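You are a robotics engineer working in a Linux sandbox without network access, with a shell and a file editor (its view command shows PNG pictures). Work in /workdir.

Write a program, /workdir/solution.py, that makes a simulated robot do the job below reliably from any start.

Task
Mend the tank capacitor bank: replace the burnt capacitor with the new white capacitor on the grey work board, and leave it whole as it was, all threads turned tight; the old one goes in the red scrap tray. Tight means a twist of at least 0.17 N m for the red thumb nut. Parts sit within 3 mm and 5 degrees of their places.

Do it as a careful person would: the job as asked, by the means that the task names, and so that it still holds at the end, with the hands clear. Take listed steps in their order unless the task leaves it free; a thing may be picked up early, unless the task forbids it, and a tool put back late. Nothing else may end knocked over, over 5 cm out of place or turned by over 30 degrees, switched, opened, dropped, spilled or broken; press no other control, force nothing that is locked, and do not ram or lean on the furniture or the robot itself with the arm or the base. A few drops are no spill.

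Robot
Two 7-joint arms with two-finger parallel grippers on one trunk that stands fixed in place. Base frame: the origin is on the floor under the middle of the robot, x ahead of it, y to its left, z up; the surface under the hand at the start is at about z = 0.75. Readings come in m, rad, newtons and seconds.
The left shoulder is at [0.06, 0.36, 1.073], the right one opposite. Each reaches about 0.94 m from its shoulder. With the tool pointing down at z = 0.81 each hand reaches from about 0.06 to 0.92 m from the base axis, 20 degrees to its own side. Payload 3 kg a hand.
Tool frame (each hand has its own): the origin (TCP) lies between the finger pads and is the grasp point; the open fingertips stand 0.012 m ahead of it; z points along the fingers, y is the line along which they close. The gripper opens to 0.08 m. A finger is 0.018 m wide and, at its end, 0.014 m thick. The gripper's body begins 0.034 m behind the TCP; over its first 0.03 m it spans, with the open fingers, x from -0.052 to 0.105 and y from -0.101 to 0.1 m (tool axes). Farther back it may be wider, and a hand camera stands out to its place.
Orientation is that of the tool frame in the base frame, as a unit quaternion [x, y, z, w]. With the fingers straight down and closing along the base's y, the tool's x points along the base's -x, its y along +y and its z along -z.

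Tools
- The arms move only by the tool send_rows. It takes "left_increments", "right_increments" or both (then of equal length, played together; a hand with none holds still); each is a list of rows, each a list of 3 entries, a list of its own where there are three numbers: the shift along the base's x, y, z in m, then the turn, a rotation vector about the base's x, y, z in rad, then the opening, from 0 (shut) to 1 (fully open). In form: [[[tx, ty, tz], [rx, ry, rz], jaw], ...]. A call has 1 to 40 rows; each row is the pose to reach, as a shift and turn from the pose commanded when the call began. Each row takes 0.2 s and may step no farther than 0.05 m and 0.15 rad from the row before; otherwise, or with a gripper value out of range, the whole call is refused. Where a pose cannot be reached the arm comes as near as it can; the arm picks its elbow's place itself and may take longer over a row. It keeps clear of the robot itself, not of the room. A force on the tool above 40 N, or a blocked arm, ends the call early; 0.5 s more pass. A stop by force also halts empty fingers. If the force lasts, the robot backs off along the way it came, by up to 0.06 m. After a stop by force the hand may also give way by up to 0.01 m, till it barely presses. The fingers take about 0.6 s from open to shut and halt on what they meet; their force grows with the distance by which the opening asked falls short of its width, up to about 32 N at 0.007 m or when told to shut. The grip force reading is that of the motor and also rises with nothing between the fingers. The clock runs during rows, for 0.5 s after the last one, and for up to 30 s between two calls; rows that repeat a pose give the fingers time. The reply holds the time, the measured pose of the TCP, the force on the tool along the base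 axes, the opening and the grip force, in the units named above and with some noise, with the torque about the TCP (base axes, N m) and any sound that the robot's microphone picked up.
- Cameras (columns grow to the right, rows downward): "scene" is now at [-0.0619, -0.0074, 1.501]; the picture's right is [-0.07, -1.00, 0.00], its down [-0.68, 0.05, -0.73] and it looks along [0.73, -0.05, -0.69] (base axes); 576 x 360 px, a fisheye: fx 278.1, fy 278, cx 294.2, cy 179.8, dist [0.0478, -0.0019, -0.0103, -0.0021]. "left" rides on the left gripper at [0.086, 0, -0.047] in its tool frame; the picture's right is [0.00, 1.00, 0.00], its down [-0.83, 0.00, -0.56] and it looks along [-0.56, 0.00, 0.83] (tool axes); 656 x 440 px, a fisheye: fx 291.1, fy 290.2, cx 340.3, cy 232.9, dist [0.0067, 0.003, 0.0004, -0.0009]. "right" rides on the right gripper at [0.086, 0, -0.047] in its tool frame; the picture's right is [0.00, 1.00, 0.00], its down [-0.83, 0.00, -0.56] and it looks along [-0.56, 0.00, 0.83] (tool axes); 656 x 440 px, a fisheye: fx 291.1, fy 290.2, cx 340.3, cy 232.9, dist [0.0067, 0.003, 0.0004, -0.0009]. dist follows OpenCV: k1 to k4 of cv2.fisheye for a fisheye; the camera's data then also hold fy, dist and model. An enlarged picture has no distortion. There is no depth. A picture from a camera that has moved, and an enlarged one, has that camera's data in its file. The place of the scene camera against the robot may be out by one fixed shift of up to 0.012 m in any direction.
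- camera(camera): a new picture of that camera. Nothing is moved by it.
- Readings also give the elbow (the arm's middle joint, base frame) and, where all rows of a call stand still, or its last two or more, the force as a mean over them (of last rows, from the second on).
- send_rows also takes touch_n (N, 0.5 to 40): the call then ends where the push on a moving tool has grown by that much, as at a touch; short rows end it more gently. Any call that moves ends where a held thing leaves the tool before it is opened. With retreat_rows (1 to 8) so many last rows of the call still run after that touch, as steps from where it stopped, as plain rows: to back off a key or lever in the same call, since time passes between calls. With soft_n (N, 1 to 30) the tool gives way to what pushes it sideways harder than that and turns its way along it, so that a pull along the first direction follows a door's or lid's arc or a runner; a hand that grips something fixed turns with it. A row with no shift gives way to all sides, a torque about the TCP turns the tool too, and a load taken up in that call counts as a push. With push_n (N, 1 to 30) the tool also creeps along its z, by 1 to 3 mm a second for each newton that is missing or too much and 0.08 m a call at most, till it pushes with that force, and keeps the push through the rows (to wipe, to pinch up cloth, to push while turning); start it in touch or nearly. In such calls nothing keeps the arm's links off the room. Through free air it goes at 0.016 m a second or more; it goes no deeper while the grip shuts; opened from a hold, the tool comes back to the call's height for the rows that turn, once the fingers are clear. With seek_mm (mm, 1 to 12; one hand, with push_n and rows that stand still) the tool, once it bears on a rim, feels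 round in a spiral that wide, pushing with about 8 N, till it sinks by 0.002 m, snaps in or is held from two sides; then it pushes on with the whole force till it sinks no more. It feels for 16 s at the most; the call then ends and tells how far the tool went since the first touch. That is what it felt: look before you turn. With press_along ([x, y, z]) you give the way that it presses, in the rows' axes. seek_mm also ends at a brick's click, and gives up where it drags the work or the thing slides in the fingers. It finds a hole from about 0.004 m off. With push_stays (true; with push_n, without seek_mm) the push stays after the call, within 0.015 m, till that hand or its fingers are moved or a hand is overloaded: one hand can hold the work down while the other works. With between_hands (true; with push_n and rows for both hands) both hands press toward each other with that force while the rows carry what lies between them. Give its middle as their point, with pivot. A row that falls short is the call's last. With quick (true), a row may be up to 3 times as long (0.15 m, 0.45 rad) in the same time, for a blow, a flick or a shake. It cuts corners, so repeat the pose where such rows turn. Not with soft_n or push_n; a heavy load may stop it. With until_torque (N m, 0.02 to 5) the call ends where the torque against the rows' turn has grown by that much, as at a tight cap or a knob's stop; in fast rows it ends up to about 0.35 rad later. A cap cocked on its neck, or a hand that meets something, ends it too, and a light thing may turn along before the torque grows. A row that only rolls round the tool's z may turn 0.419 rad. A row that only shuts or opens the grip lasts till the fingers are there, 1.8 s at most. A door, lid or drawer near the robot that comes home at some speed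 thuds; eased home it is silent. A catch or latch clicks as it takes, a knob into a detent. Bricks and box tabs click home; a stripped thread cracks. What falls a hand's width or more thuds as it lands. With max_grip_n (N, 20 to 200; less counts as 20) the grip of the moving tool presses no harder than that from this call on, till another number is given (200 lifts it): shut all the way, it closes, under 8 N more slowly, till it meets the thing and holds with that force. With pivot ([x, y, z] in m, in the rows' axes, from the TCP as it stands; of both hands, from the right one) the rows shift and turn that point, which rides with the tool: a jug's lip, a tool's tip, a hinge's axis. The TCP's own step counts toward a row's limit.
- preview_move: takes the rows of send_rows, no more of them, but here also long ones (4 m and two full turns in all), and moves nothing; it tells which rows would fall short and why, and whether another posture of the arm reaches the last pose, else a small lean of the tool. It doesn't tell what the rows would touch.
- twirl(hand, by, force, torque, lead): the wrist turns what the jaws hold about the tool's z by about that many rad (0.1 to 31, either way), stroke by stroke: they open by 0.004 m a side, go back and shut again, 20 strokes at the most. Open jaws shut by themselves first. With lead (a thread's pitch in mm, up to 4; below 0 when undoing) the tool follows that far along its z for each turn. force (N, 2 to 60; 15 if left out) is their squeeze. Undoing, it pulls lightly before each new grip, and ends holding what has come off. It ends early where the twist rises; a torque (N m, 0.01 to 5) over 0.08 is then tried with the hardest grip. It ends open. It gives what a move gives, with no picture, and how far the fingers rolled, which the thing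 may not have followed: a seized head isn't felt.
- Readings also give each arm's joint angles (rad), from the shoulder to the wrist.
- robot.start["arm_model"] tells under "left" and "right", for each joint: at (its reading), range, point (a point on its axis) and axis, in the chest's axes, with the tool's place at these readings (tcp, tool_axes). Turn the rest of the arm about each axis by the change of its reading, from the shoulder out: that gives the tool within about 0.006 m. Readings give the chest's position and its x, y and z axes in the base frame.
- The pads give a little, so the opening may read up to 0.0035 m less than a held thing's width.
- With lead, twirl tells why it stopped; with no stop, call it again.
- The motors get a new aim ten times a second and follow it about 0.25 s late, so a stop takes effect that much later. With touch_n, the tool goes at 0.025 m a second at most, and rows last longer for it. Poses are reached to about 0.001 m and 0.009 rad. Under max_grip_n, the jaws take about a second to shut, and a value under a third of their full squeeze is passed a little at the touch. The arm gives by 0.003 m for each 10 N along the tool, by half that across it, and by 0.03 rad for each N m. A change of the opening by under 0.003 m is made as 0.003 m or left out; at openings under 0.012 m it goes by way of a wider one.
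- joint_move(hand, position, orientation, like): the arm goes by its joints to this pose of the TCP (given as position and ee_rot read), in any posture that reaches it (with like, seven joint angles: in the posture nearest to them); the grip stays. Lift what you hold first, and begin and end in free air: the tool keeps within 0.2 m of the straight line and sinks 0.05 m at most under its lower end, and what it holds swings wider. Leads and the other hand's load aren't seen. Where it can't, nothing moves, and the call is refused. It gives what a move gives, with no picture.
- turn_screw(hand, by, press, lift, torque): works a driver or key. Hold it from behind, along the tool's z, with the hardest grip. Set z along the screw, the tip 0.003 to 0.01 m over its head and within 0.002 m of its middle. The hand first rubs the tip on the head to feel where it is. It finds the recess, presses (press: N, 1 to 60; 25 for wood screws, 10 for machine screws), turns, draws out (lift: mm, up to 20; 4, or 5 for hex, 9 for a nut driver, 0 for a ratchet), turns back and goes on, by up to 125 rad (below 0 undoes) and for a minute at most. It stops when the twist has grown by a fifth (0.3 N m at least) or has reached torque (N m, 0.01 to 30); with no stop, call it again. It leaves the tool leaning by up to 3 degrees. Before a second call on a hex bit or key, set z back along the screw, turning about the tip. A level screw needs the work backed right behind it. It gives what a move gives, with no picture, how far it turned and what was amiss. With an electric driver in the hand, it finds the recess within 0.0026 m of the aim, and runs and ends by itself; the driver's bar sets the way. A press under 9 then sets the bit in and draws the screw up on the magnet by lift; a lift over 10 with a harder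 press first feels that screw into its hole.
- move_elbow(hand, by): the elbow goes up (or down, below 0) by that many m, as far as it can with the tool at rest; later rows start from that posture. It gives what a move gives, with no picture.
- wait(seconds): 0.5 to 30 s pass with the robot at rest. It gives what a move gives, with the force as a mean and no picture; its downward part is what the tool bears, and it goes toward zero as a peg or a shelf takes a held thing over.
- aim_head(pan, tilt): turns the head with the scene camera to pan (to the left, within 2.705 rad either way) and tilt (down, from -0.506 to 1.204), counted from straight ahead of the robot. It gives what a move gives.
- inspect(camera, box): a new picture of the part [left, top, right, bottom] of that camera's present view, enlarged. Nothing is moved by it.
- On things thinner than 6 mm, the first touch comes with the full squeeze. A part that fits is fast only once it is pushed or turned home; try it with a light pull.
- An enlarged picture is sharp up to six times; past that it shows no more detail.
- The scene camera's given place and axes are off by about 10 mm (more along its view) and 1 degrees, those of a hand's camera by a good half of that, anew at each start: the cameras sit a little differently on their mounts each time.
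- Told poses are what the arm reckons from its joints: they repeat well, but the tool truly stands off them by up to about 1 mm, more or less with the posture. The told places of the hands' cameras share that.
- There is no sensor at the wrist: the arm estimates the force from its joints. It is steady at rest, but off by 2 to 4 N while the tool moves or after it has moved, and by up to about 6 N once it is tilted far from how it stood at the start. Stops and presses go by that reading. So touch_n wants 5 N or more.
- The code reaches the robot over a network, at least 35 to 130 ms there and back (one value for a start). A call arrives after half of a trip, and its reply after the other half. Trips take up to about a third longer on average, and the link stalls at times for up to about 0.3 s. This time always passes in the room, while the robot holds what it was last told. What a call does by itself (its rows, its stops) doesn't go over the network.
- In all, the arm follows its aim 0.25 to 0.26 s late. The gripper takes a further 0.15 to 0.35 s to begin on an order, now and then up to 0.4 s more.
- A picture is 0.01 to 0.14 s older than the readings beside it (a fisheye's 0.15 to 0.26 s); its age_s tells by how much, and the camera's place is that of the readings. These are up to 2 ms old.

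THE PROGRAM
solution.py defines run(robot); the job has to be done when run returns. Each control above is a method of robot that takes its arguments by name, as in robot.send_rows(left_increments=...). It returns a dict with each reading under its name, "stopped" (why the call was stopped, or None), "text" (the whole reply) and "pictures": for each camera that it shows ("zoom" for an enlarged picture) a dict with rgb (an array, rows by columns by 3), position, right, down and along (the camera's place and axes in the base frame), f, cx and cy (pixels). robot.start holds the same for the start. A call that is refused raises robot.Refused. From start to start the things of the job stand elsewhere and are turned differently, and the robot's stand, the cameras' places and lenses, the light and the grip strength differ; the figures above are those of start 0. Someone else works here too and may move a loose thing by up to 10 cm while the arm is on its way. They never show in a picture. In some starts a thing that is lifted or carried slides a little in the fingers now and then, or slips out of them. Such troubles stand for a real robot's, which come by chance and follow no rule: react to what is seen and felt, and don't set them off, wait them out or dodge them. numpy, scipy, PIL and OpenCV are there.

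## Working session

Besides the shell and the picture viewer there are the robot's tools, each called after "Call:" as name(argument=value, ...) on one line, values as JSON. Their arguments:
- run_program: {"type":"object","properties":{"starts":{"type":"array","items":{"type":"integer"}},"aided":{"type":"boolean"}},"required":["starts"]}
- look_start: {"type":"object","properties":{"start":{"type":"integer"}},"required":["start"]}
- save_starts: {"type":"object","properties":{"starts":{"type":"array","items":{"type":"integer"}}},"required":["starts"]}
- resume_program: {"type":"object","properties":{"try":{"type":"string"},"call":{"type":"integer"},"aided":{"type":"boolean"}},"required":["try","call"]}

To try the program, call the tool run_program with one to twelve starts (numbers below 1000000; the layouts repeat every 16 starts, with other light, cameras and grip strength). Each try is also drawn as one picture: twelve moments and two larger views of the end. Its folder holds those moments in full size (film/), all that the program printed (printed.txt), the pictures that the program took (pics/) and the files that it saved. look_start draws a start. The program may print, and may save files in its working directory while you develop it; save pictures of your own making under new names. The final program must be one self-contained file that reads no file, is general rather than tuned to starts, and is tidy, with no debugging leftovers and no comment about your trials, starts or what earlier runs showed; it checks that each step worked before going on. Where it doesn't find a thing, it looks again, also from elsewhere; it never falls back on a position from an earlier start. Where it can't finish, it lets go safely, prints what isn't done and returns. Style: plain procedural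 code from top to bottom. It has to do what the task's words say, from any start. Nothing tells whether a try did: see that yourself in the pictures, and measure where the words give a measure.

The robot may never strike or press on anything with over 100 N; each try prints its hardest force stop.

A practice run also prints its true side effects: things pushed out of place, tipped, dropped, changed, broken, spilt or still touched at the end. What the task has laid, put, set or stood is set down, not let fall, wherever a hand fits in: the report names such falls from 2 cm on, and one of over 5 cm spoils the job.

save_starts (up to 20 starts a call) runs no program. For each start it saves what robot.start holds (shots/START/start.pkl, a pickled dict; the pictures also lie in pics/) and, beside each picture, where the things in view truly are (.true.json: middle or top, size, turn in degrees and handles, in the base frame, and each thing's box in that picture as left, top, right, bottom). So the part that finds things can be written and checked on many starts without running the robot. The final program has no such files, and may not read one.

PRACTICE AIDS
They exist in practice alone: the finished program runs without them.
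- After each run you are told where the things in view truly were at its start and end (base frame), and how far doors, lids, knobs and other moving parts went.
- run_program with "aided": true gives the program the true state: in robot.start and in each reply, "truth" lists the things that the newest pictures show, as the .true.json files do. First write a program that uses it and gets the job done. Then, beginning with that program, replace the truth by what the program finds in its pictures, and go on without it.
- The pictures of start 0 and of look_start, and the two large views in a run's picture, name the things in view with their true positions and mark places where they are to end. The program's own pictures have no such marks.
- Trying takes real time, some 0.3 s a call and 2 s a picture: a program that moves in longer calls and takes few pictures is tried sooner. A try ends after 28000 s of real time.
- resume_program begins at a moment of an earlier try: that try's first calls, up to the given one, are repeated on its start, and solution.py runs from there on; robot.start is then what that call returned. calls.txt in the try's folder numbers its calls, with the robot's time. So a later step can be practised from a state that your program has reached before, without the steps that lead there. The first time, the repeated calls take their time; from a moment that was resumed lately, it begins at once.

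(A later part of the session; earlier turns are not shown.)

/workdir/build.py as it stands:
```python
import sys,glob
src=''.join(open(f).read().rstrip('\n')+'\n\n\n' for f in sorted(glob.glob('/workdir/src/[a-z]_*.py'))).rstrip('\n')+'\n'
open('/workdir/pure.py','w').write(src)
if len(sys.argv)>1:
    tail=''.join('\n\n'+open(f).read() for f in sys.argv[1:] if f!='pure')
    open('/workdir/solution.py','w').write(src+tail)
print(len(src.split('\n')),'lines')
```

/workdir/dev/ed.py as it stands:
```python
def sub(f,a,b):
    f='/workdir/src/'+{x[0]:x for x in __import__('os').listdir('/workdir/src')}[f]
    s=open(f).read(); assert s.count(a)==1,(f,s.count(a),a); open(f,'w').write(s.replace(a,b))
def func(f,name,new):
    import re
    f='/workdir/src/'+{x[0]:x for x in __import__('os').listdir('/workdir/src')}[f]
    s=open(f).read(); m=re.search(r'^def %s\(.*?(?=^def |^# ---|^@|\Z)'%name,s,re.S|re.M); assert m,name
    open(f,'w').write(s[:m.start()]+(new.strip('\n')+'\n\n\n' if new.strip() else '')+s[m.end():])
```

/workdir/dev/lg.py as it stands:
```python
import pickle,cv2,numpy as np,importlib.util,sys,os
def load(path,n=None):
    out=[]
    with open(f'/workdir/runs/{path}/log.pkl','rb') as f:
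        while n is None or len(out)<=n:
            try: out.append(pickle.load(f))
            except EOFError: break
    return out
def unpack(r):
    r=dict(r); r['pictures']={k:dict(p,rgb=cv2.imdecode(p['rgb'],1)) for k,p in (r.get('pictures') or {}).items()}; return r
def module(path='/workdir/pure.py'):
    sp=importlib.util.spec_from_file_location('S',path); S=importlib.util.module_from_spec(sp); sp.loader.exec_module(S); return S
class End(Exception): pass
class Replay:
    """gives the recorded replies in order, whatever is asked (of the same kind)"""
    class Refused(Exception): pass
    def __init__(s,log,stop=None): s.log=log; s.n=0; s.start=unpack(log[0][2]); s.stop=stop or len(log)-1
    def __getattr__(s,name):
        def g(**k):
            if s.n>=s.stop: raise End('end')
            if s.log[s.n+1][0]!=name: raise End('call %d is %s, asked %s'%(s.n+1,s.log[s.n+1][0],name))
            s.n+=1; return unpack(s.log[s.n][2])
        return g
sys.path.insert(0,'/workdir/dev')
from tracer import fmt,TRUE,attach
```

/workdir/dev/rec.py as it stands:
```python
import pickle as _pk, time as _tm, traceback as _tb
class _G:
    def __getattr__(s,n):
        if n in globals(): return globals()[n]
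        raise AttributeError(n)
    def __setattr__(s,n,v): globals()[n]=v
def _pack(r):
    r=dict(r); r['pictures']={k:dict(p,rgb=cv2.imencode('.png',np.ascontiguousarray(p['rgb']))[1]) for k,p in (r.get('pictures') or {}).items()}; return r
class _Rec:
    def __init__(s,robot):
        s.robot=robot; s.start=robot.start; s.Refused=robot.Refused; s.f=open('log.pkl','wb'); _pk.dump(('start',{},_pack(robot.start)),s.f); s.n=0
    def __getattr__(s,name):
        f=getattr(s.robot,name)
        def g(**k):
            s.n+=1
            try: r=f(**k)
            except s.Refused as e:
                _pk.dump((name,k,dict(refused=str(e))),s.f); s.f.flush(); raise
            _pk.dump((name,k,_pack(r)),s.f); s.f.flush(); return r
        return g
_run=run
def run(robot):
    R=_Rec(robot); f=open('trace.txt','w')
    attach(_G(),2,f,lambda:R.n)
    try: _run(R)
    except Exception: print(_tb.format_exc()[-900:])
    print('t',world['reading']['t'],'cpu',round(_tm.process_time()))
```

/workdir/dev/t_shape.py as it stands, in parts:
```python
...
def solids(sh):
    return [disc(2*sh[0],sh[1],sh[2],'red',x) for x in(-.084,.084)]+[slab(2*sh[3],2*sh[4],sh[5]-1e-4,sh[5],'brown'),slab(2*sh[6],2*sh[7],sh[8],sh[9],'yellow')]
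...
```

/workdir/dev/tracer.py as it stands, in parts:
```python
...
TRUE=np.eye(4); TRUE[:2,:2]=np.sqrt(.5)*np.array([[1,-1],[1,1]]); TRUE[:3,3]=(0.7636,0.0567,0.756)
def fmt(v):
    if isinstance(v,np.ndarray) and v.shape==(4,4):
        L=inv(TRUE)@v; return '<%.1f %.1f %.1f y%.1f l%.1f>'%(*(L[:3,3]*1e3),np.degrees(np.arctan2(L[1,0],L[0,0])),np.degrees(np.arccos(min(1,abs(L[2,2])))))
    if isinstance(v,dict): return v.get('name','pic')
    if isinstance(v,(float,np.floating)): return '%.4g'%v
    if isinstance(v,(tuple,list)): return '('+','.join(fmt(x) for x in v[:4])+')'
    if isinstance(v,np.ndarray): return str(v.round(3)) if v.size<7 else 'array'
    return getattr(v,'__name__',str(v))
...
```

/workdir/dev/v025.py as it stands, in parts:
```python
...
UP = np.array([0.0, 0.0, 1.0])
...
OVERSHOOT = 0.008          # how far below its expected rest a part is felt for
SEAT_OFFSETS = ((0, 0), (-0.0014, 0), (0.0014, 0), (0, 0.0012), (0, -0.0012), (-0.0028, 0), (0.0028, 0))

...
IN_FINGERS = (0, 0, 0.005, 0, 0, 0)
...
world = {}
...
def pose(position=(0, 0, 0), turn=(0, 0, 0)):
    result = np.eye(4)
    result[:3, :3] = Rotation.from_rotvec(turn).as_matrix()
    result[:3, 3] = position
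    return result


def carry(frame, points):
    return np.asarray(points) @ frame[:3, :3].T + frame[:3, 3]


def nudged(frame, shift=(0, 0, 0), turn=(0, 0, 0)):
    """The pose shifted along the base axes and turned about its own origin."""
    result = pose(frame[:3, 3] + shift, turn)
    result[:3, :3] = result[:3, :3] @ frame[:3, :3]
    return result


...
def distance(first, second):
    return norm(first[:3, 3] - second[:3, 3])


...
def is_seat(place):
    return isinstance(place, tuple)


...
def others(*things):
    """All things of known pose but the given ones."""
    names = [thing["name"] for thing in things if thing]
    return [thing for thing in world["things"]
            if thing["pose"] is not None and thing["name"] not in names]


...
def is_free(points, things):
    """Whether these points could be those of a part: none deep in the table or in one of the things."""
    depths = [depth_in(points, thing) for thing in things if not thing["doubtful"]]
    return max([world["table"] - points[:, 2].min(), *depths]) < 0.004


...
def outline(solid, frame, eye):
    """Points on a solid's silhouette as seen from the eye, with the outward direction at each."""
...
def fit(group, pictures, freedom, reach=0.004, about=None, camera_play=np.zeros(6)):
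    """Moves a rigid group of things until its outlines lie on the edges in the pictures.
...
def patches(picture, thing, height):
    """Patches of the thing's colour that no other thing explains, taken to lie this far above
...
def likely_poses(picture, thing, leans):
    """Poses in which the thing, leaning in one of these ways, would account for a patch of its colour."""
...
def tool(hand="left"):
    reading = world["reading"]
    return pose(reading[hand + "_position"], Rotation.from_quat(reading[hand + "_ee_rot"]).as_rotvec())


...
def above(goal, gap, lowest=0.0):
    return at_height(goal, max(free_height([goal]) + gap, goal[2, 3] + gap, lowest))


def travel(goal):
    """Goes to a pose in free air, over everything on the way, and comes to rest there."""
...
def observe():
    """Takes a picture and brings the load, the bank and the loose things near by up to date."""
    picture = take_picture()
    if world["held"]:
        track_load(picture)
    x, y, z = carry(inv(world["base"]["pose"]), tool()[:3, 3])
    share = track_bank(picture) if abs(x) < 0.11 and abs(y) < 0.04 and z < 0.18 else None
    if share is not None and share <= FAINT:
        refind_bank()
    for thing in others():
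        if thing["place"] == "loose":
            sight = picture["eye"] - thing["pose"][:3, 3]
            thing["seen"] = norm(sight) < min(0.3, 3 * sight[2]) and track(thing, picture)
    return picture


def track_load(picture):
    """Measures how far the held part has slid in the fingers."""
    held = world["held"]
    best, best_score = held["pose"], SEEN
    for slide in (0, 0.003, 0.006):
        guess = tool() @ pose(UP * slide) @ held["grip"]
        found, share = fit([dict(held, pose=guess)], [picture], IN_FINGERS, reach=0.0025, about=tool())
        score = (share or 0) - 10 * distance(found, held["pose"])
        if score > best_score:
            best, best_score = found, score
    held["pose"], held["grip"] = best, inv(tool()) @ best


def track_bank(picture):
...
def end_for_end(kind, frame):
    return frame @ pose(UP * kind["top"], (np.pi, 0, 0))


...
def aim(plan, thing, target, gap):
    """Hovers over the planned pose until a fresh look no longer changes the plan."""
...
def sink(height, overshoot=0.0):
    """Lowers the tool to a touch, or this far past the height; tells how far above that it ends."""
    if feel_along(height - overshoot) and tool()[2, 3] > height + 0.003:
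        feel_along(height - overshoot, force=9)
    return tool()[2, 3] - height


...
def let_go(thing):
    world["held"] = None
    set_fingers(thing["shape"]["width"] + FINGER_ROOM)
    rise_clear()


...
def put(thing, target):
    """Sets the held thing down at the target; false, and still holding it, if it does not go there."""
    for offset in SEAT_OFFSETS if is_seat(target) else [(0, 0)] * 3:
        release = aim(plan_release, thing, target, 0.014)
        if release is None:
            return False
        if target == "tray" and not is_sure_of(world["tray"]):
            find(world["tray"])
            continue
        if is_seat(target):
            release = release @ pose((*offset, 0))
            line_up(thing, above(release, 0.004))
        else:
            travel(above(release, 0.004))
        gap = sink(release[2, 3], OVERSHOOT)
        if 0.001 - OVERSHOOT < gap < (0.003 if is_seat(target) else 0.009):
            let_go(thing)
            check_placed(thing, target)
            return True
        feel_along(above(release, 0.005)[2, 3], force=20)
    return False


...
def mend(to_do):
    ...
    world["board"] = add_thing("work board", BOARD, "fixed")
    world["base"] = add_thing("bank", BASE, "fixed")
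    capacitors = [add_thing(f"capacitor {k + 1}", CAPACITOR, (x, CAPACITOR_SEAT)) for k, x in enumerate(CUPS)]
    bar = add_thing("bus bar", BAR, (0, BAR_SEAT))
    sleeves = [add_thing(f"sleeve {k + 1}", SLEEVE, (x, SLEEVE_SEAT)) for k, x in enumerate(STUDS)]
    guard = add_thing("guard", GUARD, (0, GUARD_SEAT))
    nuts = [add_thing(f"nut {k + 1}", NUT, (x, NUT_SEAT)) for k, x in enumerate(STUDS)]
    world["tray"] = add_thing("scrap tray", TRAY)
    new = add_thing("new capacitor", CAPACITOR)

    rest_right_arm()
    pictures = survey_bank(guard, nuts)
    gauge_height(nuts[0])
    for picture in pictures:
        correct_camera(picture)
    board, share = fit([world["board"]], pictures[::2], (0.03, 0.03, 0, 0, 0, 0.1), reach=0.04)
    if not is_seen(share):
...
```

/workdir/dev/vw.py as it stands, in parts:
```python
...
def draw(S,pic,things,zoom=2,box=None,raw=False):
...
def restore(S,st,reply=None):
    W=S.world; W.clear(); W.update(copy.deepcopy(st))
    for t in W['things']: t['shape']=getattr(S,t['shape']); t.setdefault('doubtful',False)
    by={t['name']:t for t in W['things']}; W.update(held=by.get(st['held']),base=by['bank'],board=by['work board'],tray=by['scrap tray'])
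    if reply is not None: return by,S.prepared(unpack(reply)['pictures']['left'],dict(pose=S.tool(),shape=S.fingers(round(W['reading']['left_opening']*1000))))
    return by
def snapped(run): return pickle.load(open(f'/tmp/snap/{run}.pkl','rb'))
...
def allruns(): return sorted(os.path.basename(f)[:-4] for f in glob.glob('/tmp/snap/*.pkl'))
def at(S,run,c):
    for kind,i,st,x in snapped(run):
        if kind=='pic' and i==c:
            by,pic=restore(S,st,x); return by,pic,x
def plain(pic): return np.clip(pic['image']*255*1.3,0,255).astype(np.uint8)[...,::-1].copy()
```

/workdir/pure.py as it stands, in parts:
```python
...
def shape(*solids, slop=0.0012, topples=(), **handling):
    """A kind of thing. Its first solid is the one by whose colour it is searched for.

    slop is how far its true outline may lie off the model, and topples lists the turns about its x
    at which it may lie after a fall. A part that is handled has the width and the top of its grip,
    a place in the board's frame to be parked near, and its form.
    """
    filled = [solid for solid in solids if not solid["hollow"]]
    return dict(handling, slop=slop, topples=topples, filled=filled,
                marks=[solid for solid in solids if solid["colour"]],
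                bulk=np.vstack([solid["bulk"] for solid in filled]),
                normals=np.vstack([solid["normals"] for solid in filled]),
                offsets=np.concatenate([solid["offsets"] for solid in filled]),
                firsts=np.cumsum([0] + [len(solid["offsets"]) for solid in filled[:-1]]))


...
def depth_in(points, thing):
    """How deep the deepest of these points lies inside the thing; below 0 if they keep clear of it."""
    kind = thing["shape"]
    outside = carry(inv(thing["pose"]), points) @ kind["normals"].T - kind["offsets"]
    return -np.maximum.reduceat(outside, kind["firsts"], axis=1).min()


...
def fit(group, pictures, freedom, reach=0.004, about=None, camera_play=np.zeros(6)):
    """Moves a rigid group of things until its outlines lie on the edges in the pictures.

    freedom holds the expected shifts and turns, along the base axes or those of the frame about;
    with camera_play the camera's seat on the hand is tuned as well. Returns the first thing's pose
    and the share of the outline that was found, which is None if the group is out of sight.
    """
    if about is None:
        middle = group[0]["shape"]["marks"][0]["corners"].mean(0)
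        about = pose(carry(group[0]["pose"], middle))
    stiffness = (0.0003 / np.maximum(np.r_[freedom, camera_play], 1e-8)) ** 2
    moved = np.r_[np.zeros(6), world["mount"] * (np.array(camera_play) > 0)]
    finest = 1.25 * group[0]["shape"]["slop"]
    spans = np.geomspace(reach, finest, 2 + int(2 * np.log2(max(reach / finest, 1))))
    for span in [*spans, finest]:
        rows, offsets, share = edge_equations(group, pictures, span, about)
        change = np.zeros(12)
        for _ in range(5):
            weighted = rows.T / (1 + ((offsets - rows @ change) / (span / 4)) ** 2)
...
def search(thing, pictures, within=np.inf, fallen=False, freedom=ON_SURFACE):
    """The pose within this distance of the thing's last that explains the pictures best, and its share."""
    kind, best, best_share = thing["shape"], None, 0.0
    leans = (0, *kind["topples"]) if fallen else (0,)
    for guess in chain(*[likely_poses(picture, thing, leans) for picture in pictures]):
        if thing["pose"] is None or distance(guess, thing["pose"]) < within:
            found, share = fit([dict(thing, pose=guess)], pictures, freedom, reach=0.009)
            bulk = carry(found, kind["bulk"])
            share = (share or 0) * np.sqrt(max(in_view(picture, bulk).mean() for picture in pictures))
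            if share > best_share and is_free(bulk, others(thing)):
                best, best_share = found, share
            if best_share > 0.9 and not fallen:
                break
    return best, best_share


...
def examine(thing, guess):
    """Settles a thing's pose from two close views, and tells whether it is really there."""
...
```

```bash
cd /workdir/dev && cat > t80.py <<'E'
from vw import *
S=module()
ims=[]
for run,c in (('025_start39',151),('025_start39',177),('025_start39',179),('025_start59',185),('025_start59',187),('025_start59',195)):
    by,pic,x=at(S,run,c); ims.append(plain(pic))
    print(run,c,[ (t['name'],np.round((np.linalg.inv(TRUE)@np.r_[t['centre'],1])[:3]*1e3,0).tolist()) for t in x.get('truth',[]) if 'centre' in t and t['centre'][2]<0.79 and t['name'].split()[-1] in ('capacitor','bar','sleeve','nut')])
cv2.imwrite('/workdir/m.png',np.vstack([np.hstack(ims[:3]),np.hstack(ims[3:])]))
E
python3 t80.py | cut -c1-400
```

```text
025_start39 151 [('white capacitor', [-174.0, 8.0, 13.0]), ('copper bus bar', [-0.0, 119.0, 2.0]), ('blue spacer sleeve', [32.0, 80.0, 9.0]), ('blue spacer sleeve', [-31.0, 80.0, 9.0]), ('red thumb nut', [96.0, 80.0, 6.0]), ('red thumb nut', [-96.0, 81.0, 6.0]), ('burnt capacitor', [-255.0, 34.0, 30.0])]
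025_start39 177 [('white capacitor', [-195.0, 119.0, 10.0]), ('copper bus bar', [-0.0, 119.0, 2.0]), ('blue spacer sleeve', [32.0, 80.0, 9.0]), ('blue spacer sleeve', [-31.0, 80.0, 9.0]), ('red thumb nut', [96.0, 80.0, 6.0]), ('red thumb nut', [-96.0, 81.0, 6.0]), ('burnt capacitor', [-255.0, 34.0, 30.0])]
025_start39 179 [('white capacitor', [-195.0, 119.0, 10.0]), ('copper bus bar', [-0.0, 119.0, 2.0]), ('blue spacer sleeve', [-31.0, 80.0, 9.0]), ('red thumb nut', [96.0, 80.0, 6.0]), ('red thumb nut', [-96.0, 81.0, 6.0]), ('burnt capacitor', [-255.0, 34.0, 30.0])]
025_start59 185 [('copper bus bar', [-66.0, 71.0, 9.0]), ('blue spacer sleeve', [32.0, 120.0, 3.0]), ('blue spacer sleeve', [-127.0, 81.0, 9.0]), ('red thumb nut', [96.0, 81.0, 6.0]), ('red thumb nut', [-96.0, 81.0, 6.0]), ('burnt capacitor', [-254.0, 34.0, 30.0])]
025_start59 187 [('copper bus bar', [-66.0, 71.0, 9.0]), ('blue spacer sleeve', [32.0, 120.0, 3.0]), ('blue spacer sleeve', [-127.0, 81.0, 9.0]), ('red thumb nut', [96.0, 81.0, 6.0]), ('red thumb nut', [-96.0, 81.0, 6.0]), ('burnt capacitor', [-254.0, 34.0, 30.0])]
025_start59 195 [('copper bus bar', [-66.0, 71.0, 9.0]), ('blue spacer sleeve', [32.0, 120.0, 3.0]), ('blue spacer sleeve', [-127.0, 81.0, 9.0]), ('red thumb nut', [96.0, 81.0, 6.0]), ('red thumb nut', [-96.0, 81.0, 6.0]), ('burnt capacitor', [-254.0, 34.0, 30.0])]
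```

View /workdir/m.png

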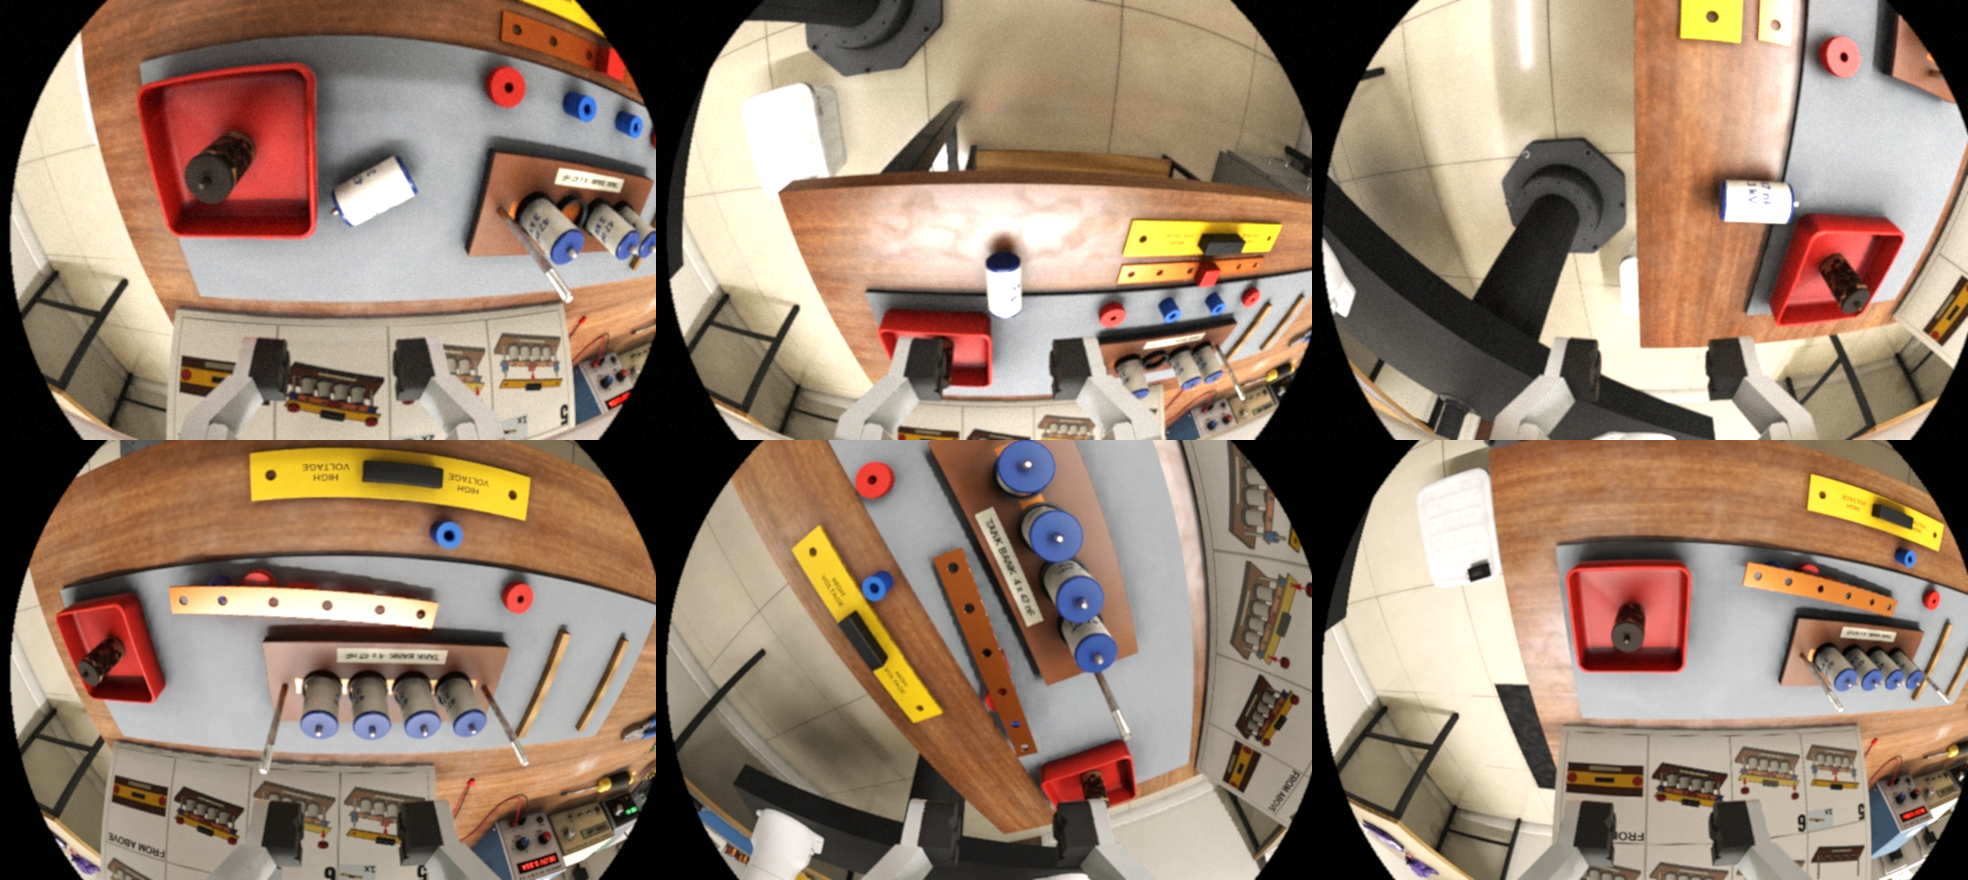

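```bash
cd /workdir && python3 - <<'E'
exec(open('/workdir/dev/ed.py').read())
func('e','track_load','''
def track_load(picture):
    """Measures how far the held part has slid in the fingers, which shade much of its outline."""
    held = world["held"]
    best, best_score = held["pose"], 0.25
    for slide in np.arange(0, LONGEST_SLIDE, 0.003):
        guess = tool() @ pose(UP * slide) @ held["grip"]
        found, share = fit([dict(held, pose=guess)], [picture], IN_FINGERS, reach=0.0025, about=tool())
        score = (share or 0) - 10 * distance(found, held["pose"])
        if score > best_score:
            best, best_score = found, score
    held["pose"], held["grip"] = best, inv(tool()) @ best
''')
sub('a','''SEAT_OFFSETS = ''','''LONGEST_SLIDE = 0.016      # how far a part can slide in the fingers and still be held
SEAT_OFFSETS = ''')
sub('f','''        release = aim(plan_release, thing, target, 0.014)
''','''        release = aim(plan_release, thing, target, LONGEST_SLIDE)
''')
sub('f','''            travel(above(release, 0.004))
        gap = sink(release[2, 3], OVERSHOOT)
        if 0.001 - OVERSHOOT < gap < (0.003 if is_seat(target) else 0.009):
            let_go(thing)
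''','''            travel(above(release, LONGEST_SLIDE))
        gap = sink(release[2, 3], OVERSHOOT)
        if 0.001 - OVERSHOOT < gap < (0.003 if is_seat(target) else LONGEST_SLIDE):
            thing["pose"] = nudged(thing["pose"], -UP * gap)
            let_go(thing)
''')
E
python3 build.py; cd dev; cat > t85.py <<'E'
from vw import *
S=module()
def pics(run,cs):
    out=[]
    for c in cs: by,pic,x=at(S,run,c); out.append(pic)
    return by,out
by,P=pics('025_start39',(177,179)); t=by['new capacitor']
res=[]
for k,pic in enumerate(P):
    print(k,[(np.round((np.linalg.inv(TRUE)@np.r_[c,1])[:3]*1e3),round(l*1e3)) for c,l,y in S.patches(pic,t,0.013)])
    for g in S.likely_poses(pic,t,(0,np.pi/2,0.8)):
        for fr,n in ((S.ON_SURFACE,'S'),(S.ANYHOW,'A')):
            f,s=S.fit([dict(t,pose=g)],P,fr,reach=0.009)
            res.append((s or 0,k,n,fmt(g),fmt(f),S.is_free(S.carry(f,t['shape']['bulk']),S.others(t)),f))
res.sort(key=lambda r:-r[0])
for r in res[:10]: print('%.2f'%r[0],*r[1:6])
T=TRUE@S.pose((-0.195,0.1455,0.007))@S.pose(turn=(np.pi/2-0.12,0,0))
f,s=S.fit([dict(t,pose=T)],P,S.ANYHOW,reach=0.004); print('true',fmt(f),s)
f2=S.end_for_end(t['shape'],f); print('rev',fmt(f2),S.fit([dict(t,pose=f2)],P,S.ANYHOW,reach=0.004)[1])
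cv2.imwrite('/workdir/m.png',np.vstack([np.hstack([draw(S,p,[dict(t,pose=q)],4,b) for q in (res[0][6],f,f2)]) for p,b in zip(P,((290,200,410,330),(370,150,490,250)))]))
E
python3 t85.py
```

```text
1542 lines
0 [(array([-196.,  141.,    7.]), 22)]
1 [(array([-196.,   96.,   13.]), 26), (array([-197.,  143.,    7.]), 24)]
0.80 0 A <-184.5 98.2 7.1 y-165.0 l90.0> <-193.5 98.9 14.4 y-177.2 l80.5> True
0.80 1 A <-185.7 99.3 7.1 y-165.0 l90.0> <-193.5 98.9 14.3 y-177.1 l80.5> True
0.80 0 A <-207.7 98.2 7.1 y165.0 l90.0> <-193.5 98.9 14.4 y-172.2 l80.6> True
0.80 1 A <-208.9 99.3 7.1 y165.0 l90.0> <-193.5 98.9 14.4 y-172.3 l80.6> True
0.69 1 A <-208.9 185.8 7.1 y15.0 l90.0> <-198.9 187.9 1.9 y4.8 l82.7> False
0.68 0 A <-227.7 173.0 7.1 y45.0 l90.0> <-199.0 187.9 2.1 y-1.3 l82.8> False
0.66 1 A <-228.9 174.2 7.1 y45.0 l90.0> <-199.7 187.2 0.4 y-0.0 l80.8> False
0.65 0 A <-207.7 184.6 7.1 y15.0 l90.0> <-198.1 188.2 2.4 y3.8 l83.0> False
0.64 1 S <-208.9 185.8 7.1 y15.0 l90.0> <-198.0 189.1 7.1 y2.0 l90.0> True
0.64 1 S <-228.9 174.2 7.1 y45.0 l90.0> <-198.0 189.1 7.1 y2.1 l90.0> True
true <-196.6 144.2 6.8 y2.8 l80.6> 0.5068152191894127
rev <-193.6 98.9 14.3 y2.8 l80.6> 0.8008312507730924
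```

View /workdir/m.png

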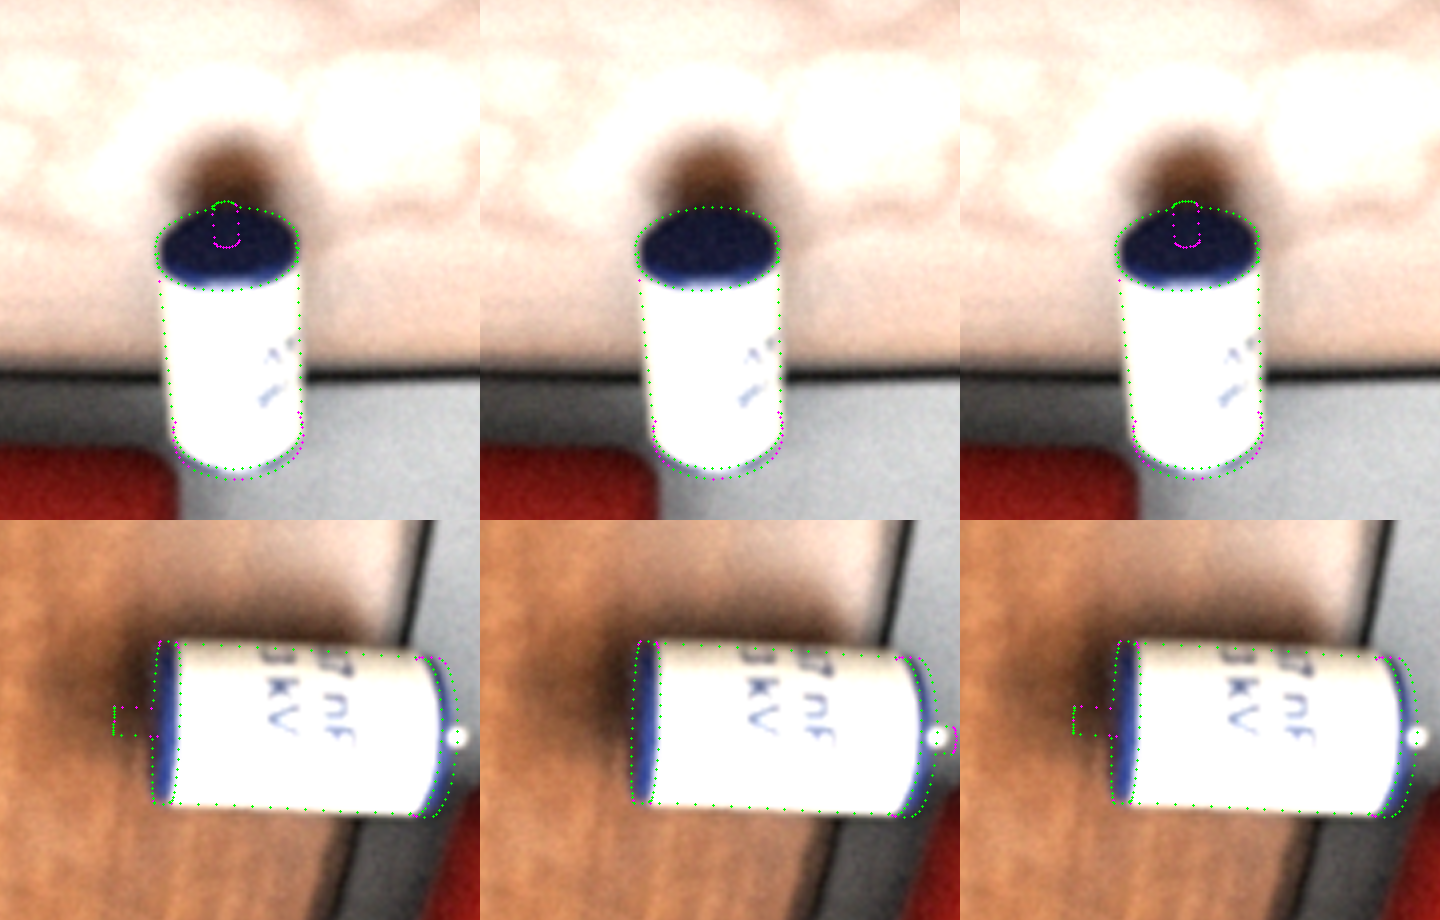

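```bash
cd /workdir && python3 - <<'E'
exec(open('/workdir/dev/ed.py').read())
sub('a','''    return dict(handling, slop=slop, topples=topples, filled=filled,
''','''    return dict(handling, slop=slop, topples=topples, filled=filled, middle=solids[0]["corners"].mean(0),
''')
sub('b','''    if about is None:
        middle = group[0]["shape"]["marks"][0]["corners"].mean(0)
        about = pose(carry(group[0]["pose"], middle))
''','''    if about is None:
        about = pose(carry(group[0]["pose"], group[0]["shape"]["middle"]))
''')
sub('b','''    kind = thing["shape"]
    middle = kind["marks"][0]["corners"].mean(0)
    yaw''','''    kind, middle = thing["shape"], thing["shape"]["middle"]
    yaw''')
sub('b','''    kind, best, best_share = thing["shape"], None, 0.0
''','''    kind, last, best, best_share = thing["shape"], thing["pose"], None, 0.0
''')
sub('b','''        if thing["pose"] is None or distance(guess, thing["pose"]) < within:
''','''        if last is None or norm(carry(guess, kind["middle"]) - carry(last, kind["middle"])) < within:
''')
E
python3 build.py; awk 'length>110 {print FILENAME": "FNR": "length}' pure.py; cd dev; cat > t86.py <<'E'
"""replays every examine of logged runs offline with the present code; compares with the truth"""
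from vw import *
import re
from multiprocessing import Pool
S=module()
CZ=dict(nut=('thumb',.0065),sleeve=('sleeve',.009),burnt=('burnt',.0265),new=('white',.0265),guard=('guard',.0095),bus=('bus',.0085),scrap=('tray',.014))
def job(run):
    out=[]; sn=[e for e in snapped(run) if e[0]=='pic']; idx={e[1]:k for k,e in enumerate(sn)}; lastfind=None
    for line in open(f'/workdir/runs/{run}/trace.txt'):
        m=re.match(r'\s*\S+ (\d+)\s+examine (.*?) <(\S+) (\S+) (\S+) y(\S+) l(\S+)> = (\w+) (.*)',line)
        if not m or int(m[1]) not in idx: continue
        k=idx[int(m[1])]; name=m[2]; P=[]
        for e in sn[k-2:k+1]:
            by,pic=restore(S,e[2],e[3]); P.append(pic)
        t=by[name]; x=sn[k][3]
        guess,share=S.search(dict(t,pose=None if t['shape']['form']=='round' else TRUE),P[:1],fallen=True)
        g0=TRUE@np.r_[float(m[3])/1e3,float(m[4])/1e3,float(m[5])/1e3,1]
        if guess is None or np.linalg.norm(guess[:3,3]-g0[:3])>0.004: continue
        it=iter(P[1:]); S.go_over=lambda *a:None; S.observe=lambda:next(it)
        ok=S.examine(t,guess); key,cz=CZ[name.split()[0]]
        tr=[np.array(q['centre']) for e in sn[k-1:k+1] for q in e[3].get('truth') or [] if key in q['name'] and 'centre' in q]
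        err=min([np.linalg.norm(q-S.carry(t['pose'],(0,0,cz))) for q in tr] or [np.nan])*1e3 if ok else np.nan
        out.append((run,m[1],name,m[8],m[9].strip(),ok,fmt(t['pose']) if ok else None,err))
    return out
runs=[r for r in allruns() if r[:3] in sys.argv[1:]]
with Pool(2) as p: R=sum(p.map(job,runs,1),[])
print(len(R),'good',sum(r[7]<4 for r in R))
for r in R:
    if not r[7]<4 or r[0]=='025_start39': print(*r[:7],'%.1f'%r[7])
E
OMP_NUM_THREADS=1 OPENBLAS_NUM_THREADS=1 timeout 570 python3 t86.py 022 024 025 | cut -c1-170
```

```text
1540 lines
64 good 58
022_start65 91 guard True <-19.6 136.9 10.0 y66.2 l37.8> loose True <-19.6 136.9 10.0 y66.2 l37.8> 15.3
022_start65 129 guard True <-19.5 137.1 10.2 y66.2 l37.9> loose True <-19.5 137.1 10.2 y-113.8 l37.9> 15.5
022_start65 167 guard True <-19.5 136.7 10.4 y66.2 l37.9> loose True <-19.5 136.8 10.3 y-113.8 l37.9> 15.5
022_start65 205 guard True <-19.4 137.0 10.4 y66.2 l38.0> loose True <-19.4 137.0 10.4 y-113.8 l38.0> 15.5
022_start65 262 guard True <-19.5 137.0 10.2 y66.2 l37.8> loose True <-19.5 136.9 10.2 y66.2 l37.8> 15.4
022_start66 154 nut 2 True <-191.6 142.3 6.9 y1.9 l0.0> loose True <-191.6 142.3 6.9 y-50.2 l0.0> nan
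025_start39 153 new capacitor True <-151.6 21.0 13.1 y121.5 l90.0> loose True <-151.6 21.0 13.1 y121.5 l90.0> 0.6
025_start39 179 new capacitor True <-196.4 143.1 7.1 y2.1 l90.0> loose True <-196.6 144.1 6.8 y-179.7 l80.5> 1.9
025_start39 197 new capacitor True <-196.3 143.2 7.1 y0.4 l90.0> loose True <-196.5 144.2 6.8 y-175.8 l80.7> 1.8
025_start39 215 new capacitor True <-196.4 143.2 7.1 y1.8 l90.0> loose True <-196.6 144.5 7.1 y-172.5 l81.2> 1.7
025_start39 251 new capacitor True <-196.8 143.2 7.1 y-2.6 l90.0> loose True <-196.7 144.0 6.5 y-172.7 l80.6> 1.8
025_start39 269 new capacitor True <-196.1 142.9 7.1 y2.9 l90.0> loose True <-196.6 144.5 7.4 y-176.4 l81.0> 2.0
025_start39 287 new capacitor True <-196.2 142.9 7.1 y1.8 l90.0> loose True <-196.4 144.4 7.4 y-177.2 l81.1> 2.0
025_start39 305 new capacitor True <-196.1 143.2 7.1 y2.0 l90.0> loose True <-196.4 144.5 7.1 y-175.1 l80.8> 1.8
025_start39 323 new capacitor True <-196.3 142.8 7.1 y1.4 l90.0> loose True <-196.6 144.4 7.4 y-173.6 l80.8> 2.1
```

```bash
cd /workdir && python3 build.py && wc -l pure.py && ls dev | head -150 | tr '\n' ' ' && cat dev/many.sh
```

```text
1540 lines
1539 pure.py
an.py cal.pkl calls.py dropper.py e1.py e2.py e3.py e4.py e5.py e6.py e7.py e8.py e9.py ed.py jn.py lg.py lg2.py lg3.py lib.py many.sh mock.py mock0.py mont.py ortho.py pv.py rec.py resume.py show.py snap.py snapall.sh t1.py t10.py t2.py t20.py t21.py t22.py t23.py t24.py t3.py t30.py t31.py t32.py t33.py t34.py t35.py t36.py t37.py t38.py t39.py t4.py t40.py t41.py t42.py t43.py t44.py t45.py t46.py t47.py t48.py t5.py t50.py t51.py t52.py t53.py t54.py t55.py t56.py t57.py t58.py t59.py t6.py t60.py t61.py t62.py t63.py t64.py t65.py t66.py t67.py t68.py t69.py t7.py t70.py t8.py t80.py t81.py t82.py t83.py t84.py t85.py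 t86.py t9.py t_cal.py t_over.py t_shape.py tail_replay.py tracer.py tv.py tv_cal.py v0.py v012.py v013.py v016.py v017.py v018.py v019.py v021.py v022.py v023.py v024.py v025.py vw.py #!/bin/bash
# usage: many.sh tag < lines of mock args
export OMP_NUM_THREADS=1 OPENBLAS_NUM_THREADS=1 TR=${TR:-1}; mkdir -p /tmp/m/$1; cp /workdir/pure.py /tmp/m/$1/sol.py; export SOL=/tmp/m/$1/sol.py
xargs -P2 -I{} bash -c "python3 /workdir/dev/mock.py {} > '/tmp/m/$1/{}.txt' 2>&1"
```

```bash
cd /workdir && printf "0 0\n5 1 slide\n8 1 drop7=lie\n3 2 slide\n" | timeout 560 dev/many.sh c26; for f in /tmp/m/c26/*.txt; do echo "== $f"; tail -4 "$f" | cut -c1-250; done
```

```text
== /tmp/m/c26/0 0.txt
   [mock 694] twirl nut0 0.0
The bank is mended.
 694.8  > withdraw
VERDICT ok t 699 own cpu 12 pictures 57
== /tmp/m/c26/3 2 slide.txt
   [mock 675] twirl nut0 0.0
The bank is mended.
 676.1  > withdraw
VERDICT ok t 680 own cpu 10 pictures 56
== /tmp/m/c26/5 1 slide.txt
   [mock 684] twirl nut0 0.0
The bank is mended.
 684.8  > withdraw
VERDICT ok t 689 own cpu 12 pictures 56
== /tmp/m/c26/8 1 drop7=lie.txt
   [mock 742] twirl nut0 0.0
The bank is mended.
 743.4  > withdraw
VERDICT ok t 747 own cpu 32 pictures 64
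```

```bash
cd /workdir && diff dev/v024.py pure.py; diff dev/v025.py dev/v024.py | head
```

```text
46a47
> LONGEST_SLIDE = 0.016      # how far a part can slide in the fingers and still be held
189c190
<     return dict(handling, slop=slop, topples=topples, filled=filled,
---
>     return dict(handling, slop=slop, topples=topples, filled=filled, middle=solids[0]["corners"].mean(0),
476,477c477
<         middle = group[0]["shape"]["marks"][0]["corners"].mean(0)
<         about = pose(carry(group[0]["pose"], middle))
---
>         about = pose(carry(group[0]["pose"], group[0]["shape"]["middle"]))
544,545c544
<     kind = thing["shape"]
<     middle = kind["marks"][0]["corners"].mean(0)
---
>     kind, middle = thing["shape"], thing["shape"]["middle"]
559c558
<     kind, best, best_share = thing["shape"], None, 0.0
---
>     kind, last, best, best_share = thing["shape"], thing["pose"], None, 0.0
562c561
<         if thing["pose"] is None or distance(guess, thing["pose"]) < within:
---
>         if last is None or norm(carry(guess, kind["middle"]) - carry(last, kind["middle"])) < within:
928c927
<     """Measures how far the held part has slid in the fingers."""
---
>     """Measures how far the held part has slid in the fingers, which shade much of its outline."""
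930,931c929,930
<     best, best_score = held["pose"], SEEN
<     for slide in (0, 0.003, 0.006):
---
>     best, best_score = held["pose"], 0.25
>     for slide in np.arange(0, LONGEST_SLIDE, 0.003):
1168c1167
<         release = aim(plan_release, thing, target, 0.014)
---
>         release = aim(plan_release, thing, target, LONGEST_SLIDE)
1178c1177
<             travel(above(release, 0.004))
---
>             travel(above(release, LONGEST_SLIDE))
1180c1179,1180
<         if 0.001 - OVERSHOOT < gap < (0.003 if is_seat(target) else 0.009):
---
>         if 0.001 - OVERSHOOT < gap < (0.003 if is_seat(target) else LONGEST_SLIDE):
>             thing["pose"] = nudged(thing["pose"], -UP * gap)
```

```bash
cd /workdir && python3 build.py dev/tracer.py dev/rec.py && cp pure.py dev/v026.py
```

```text
1540 lines
```

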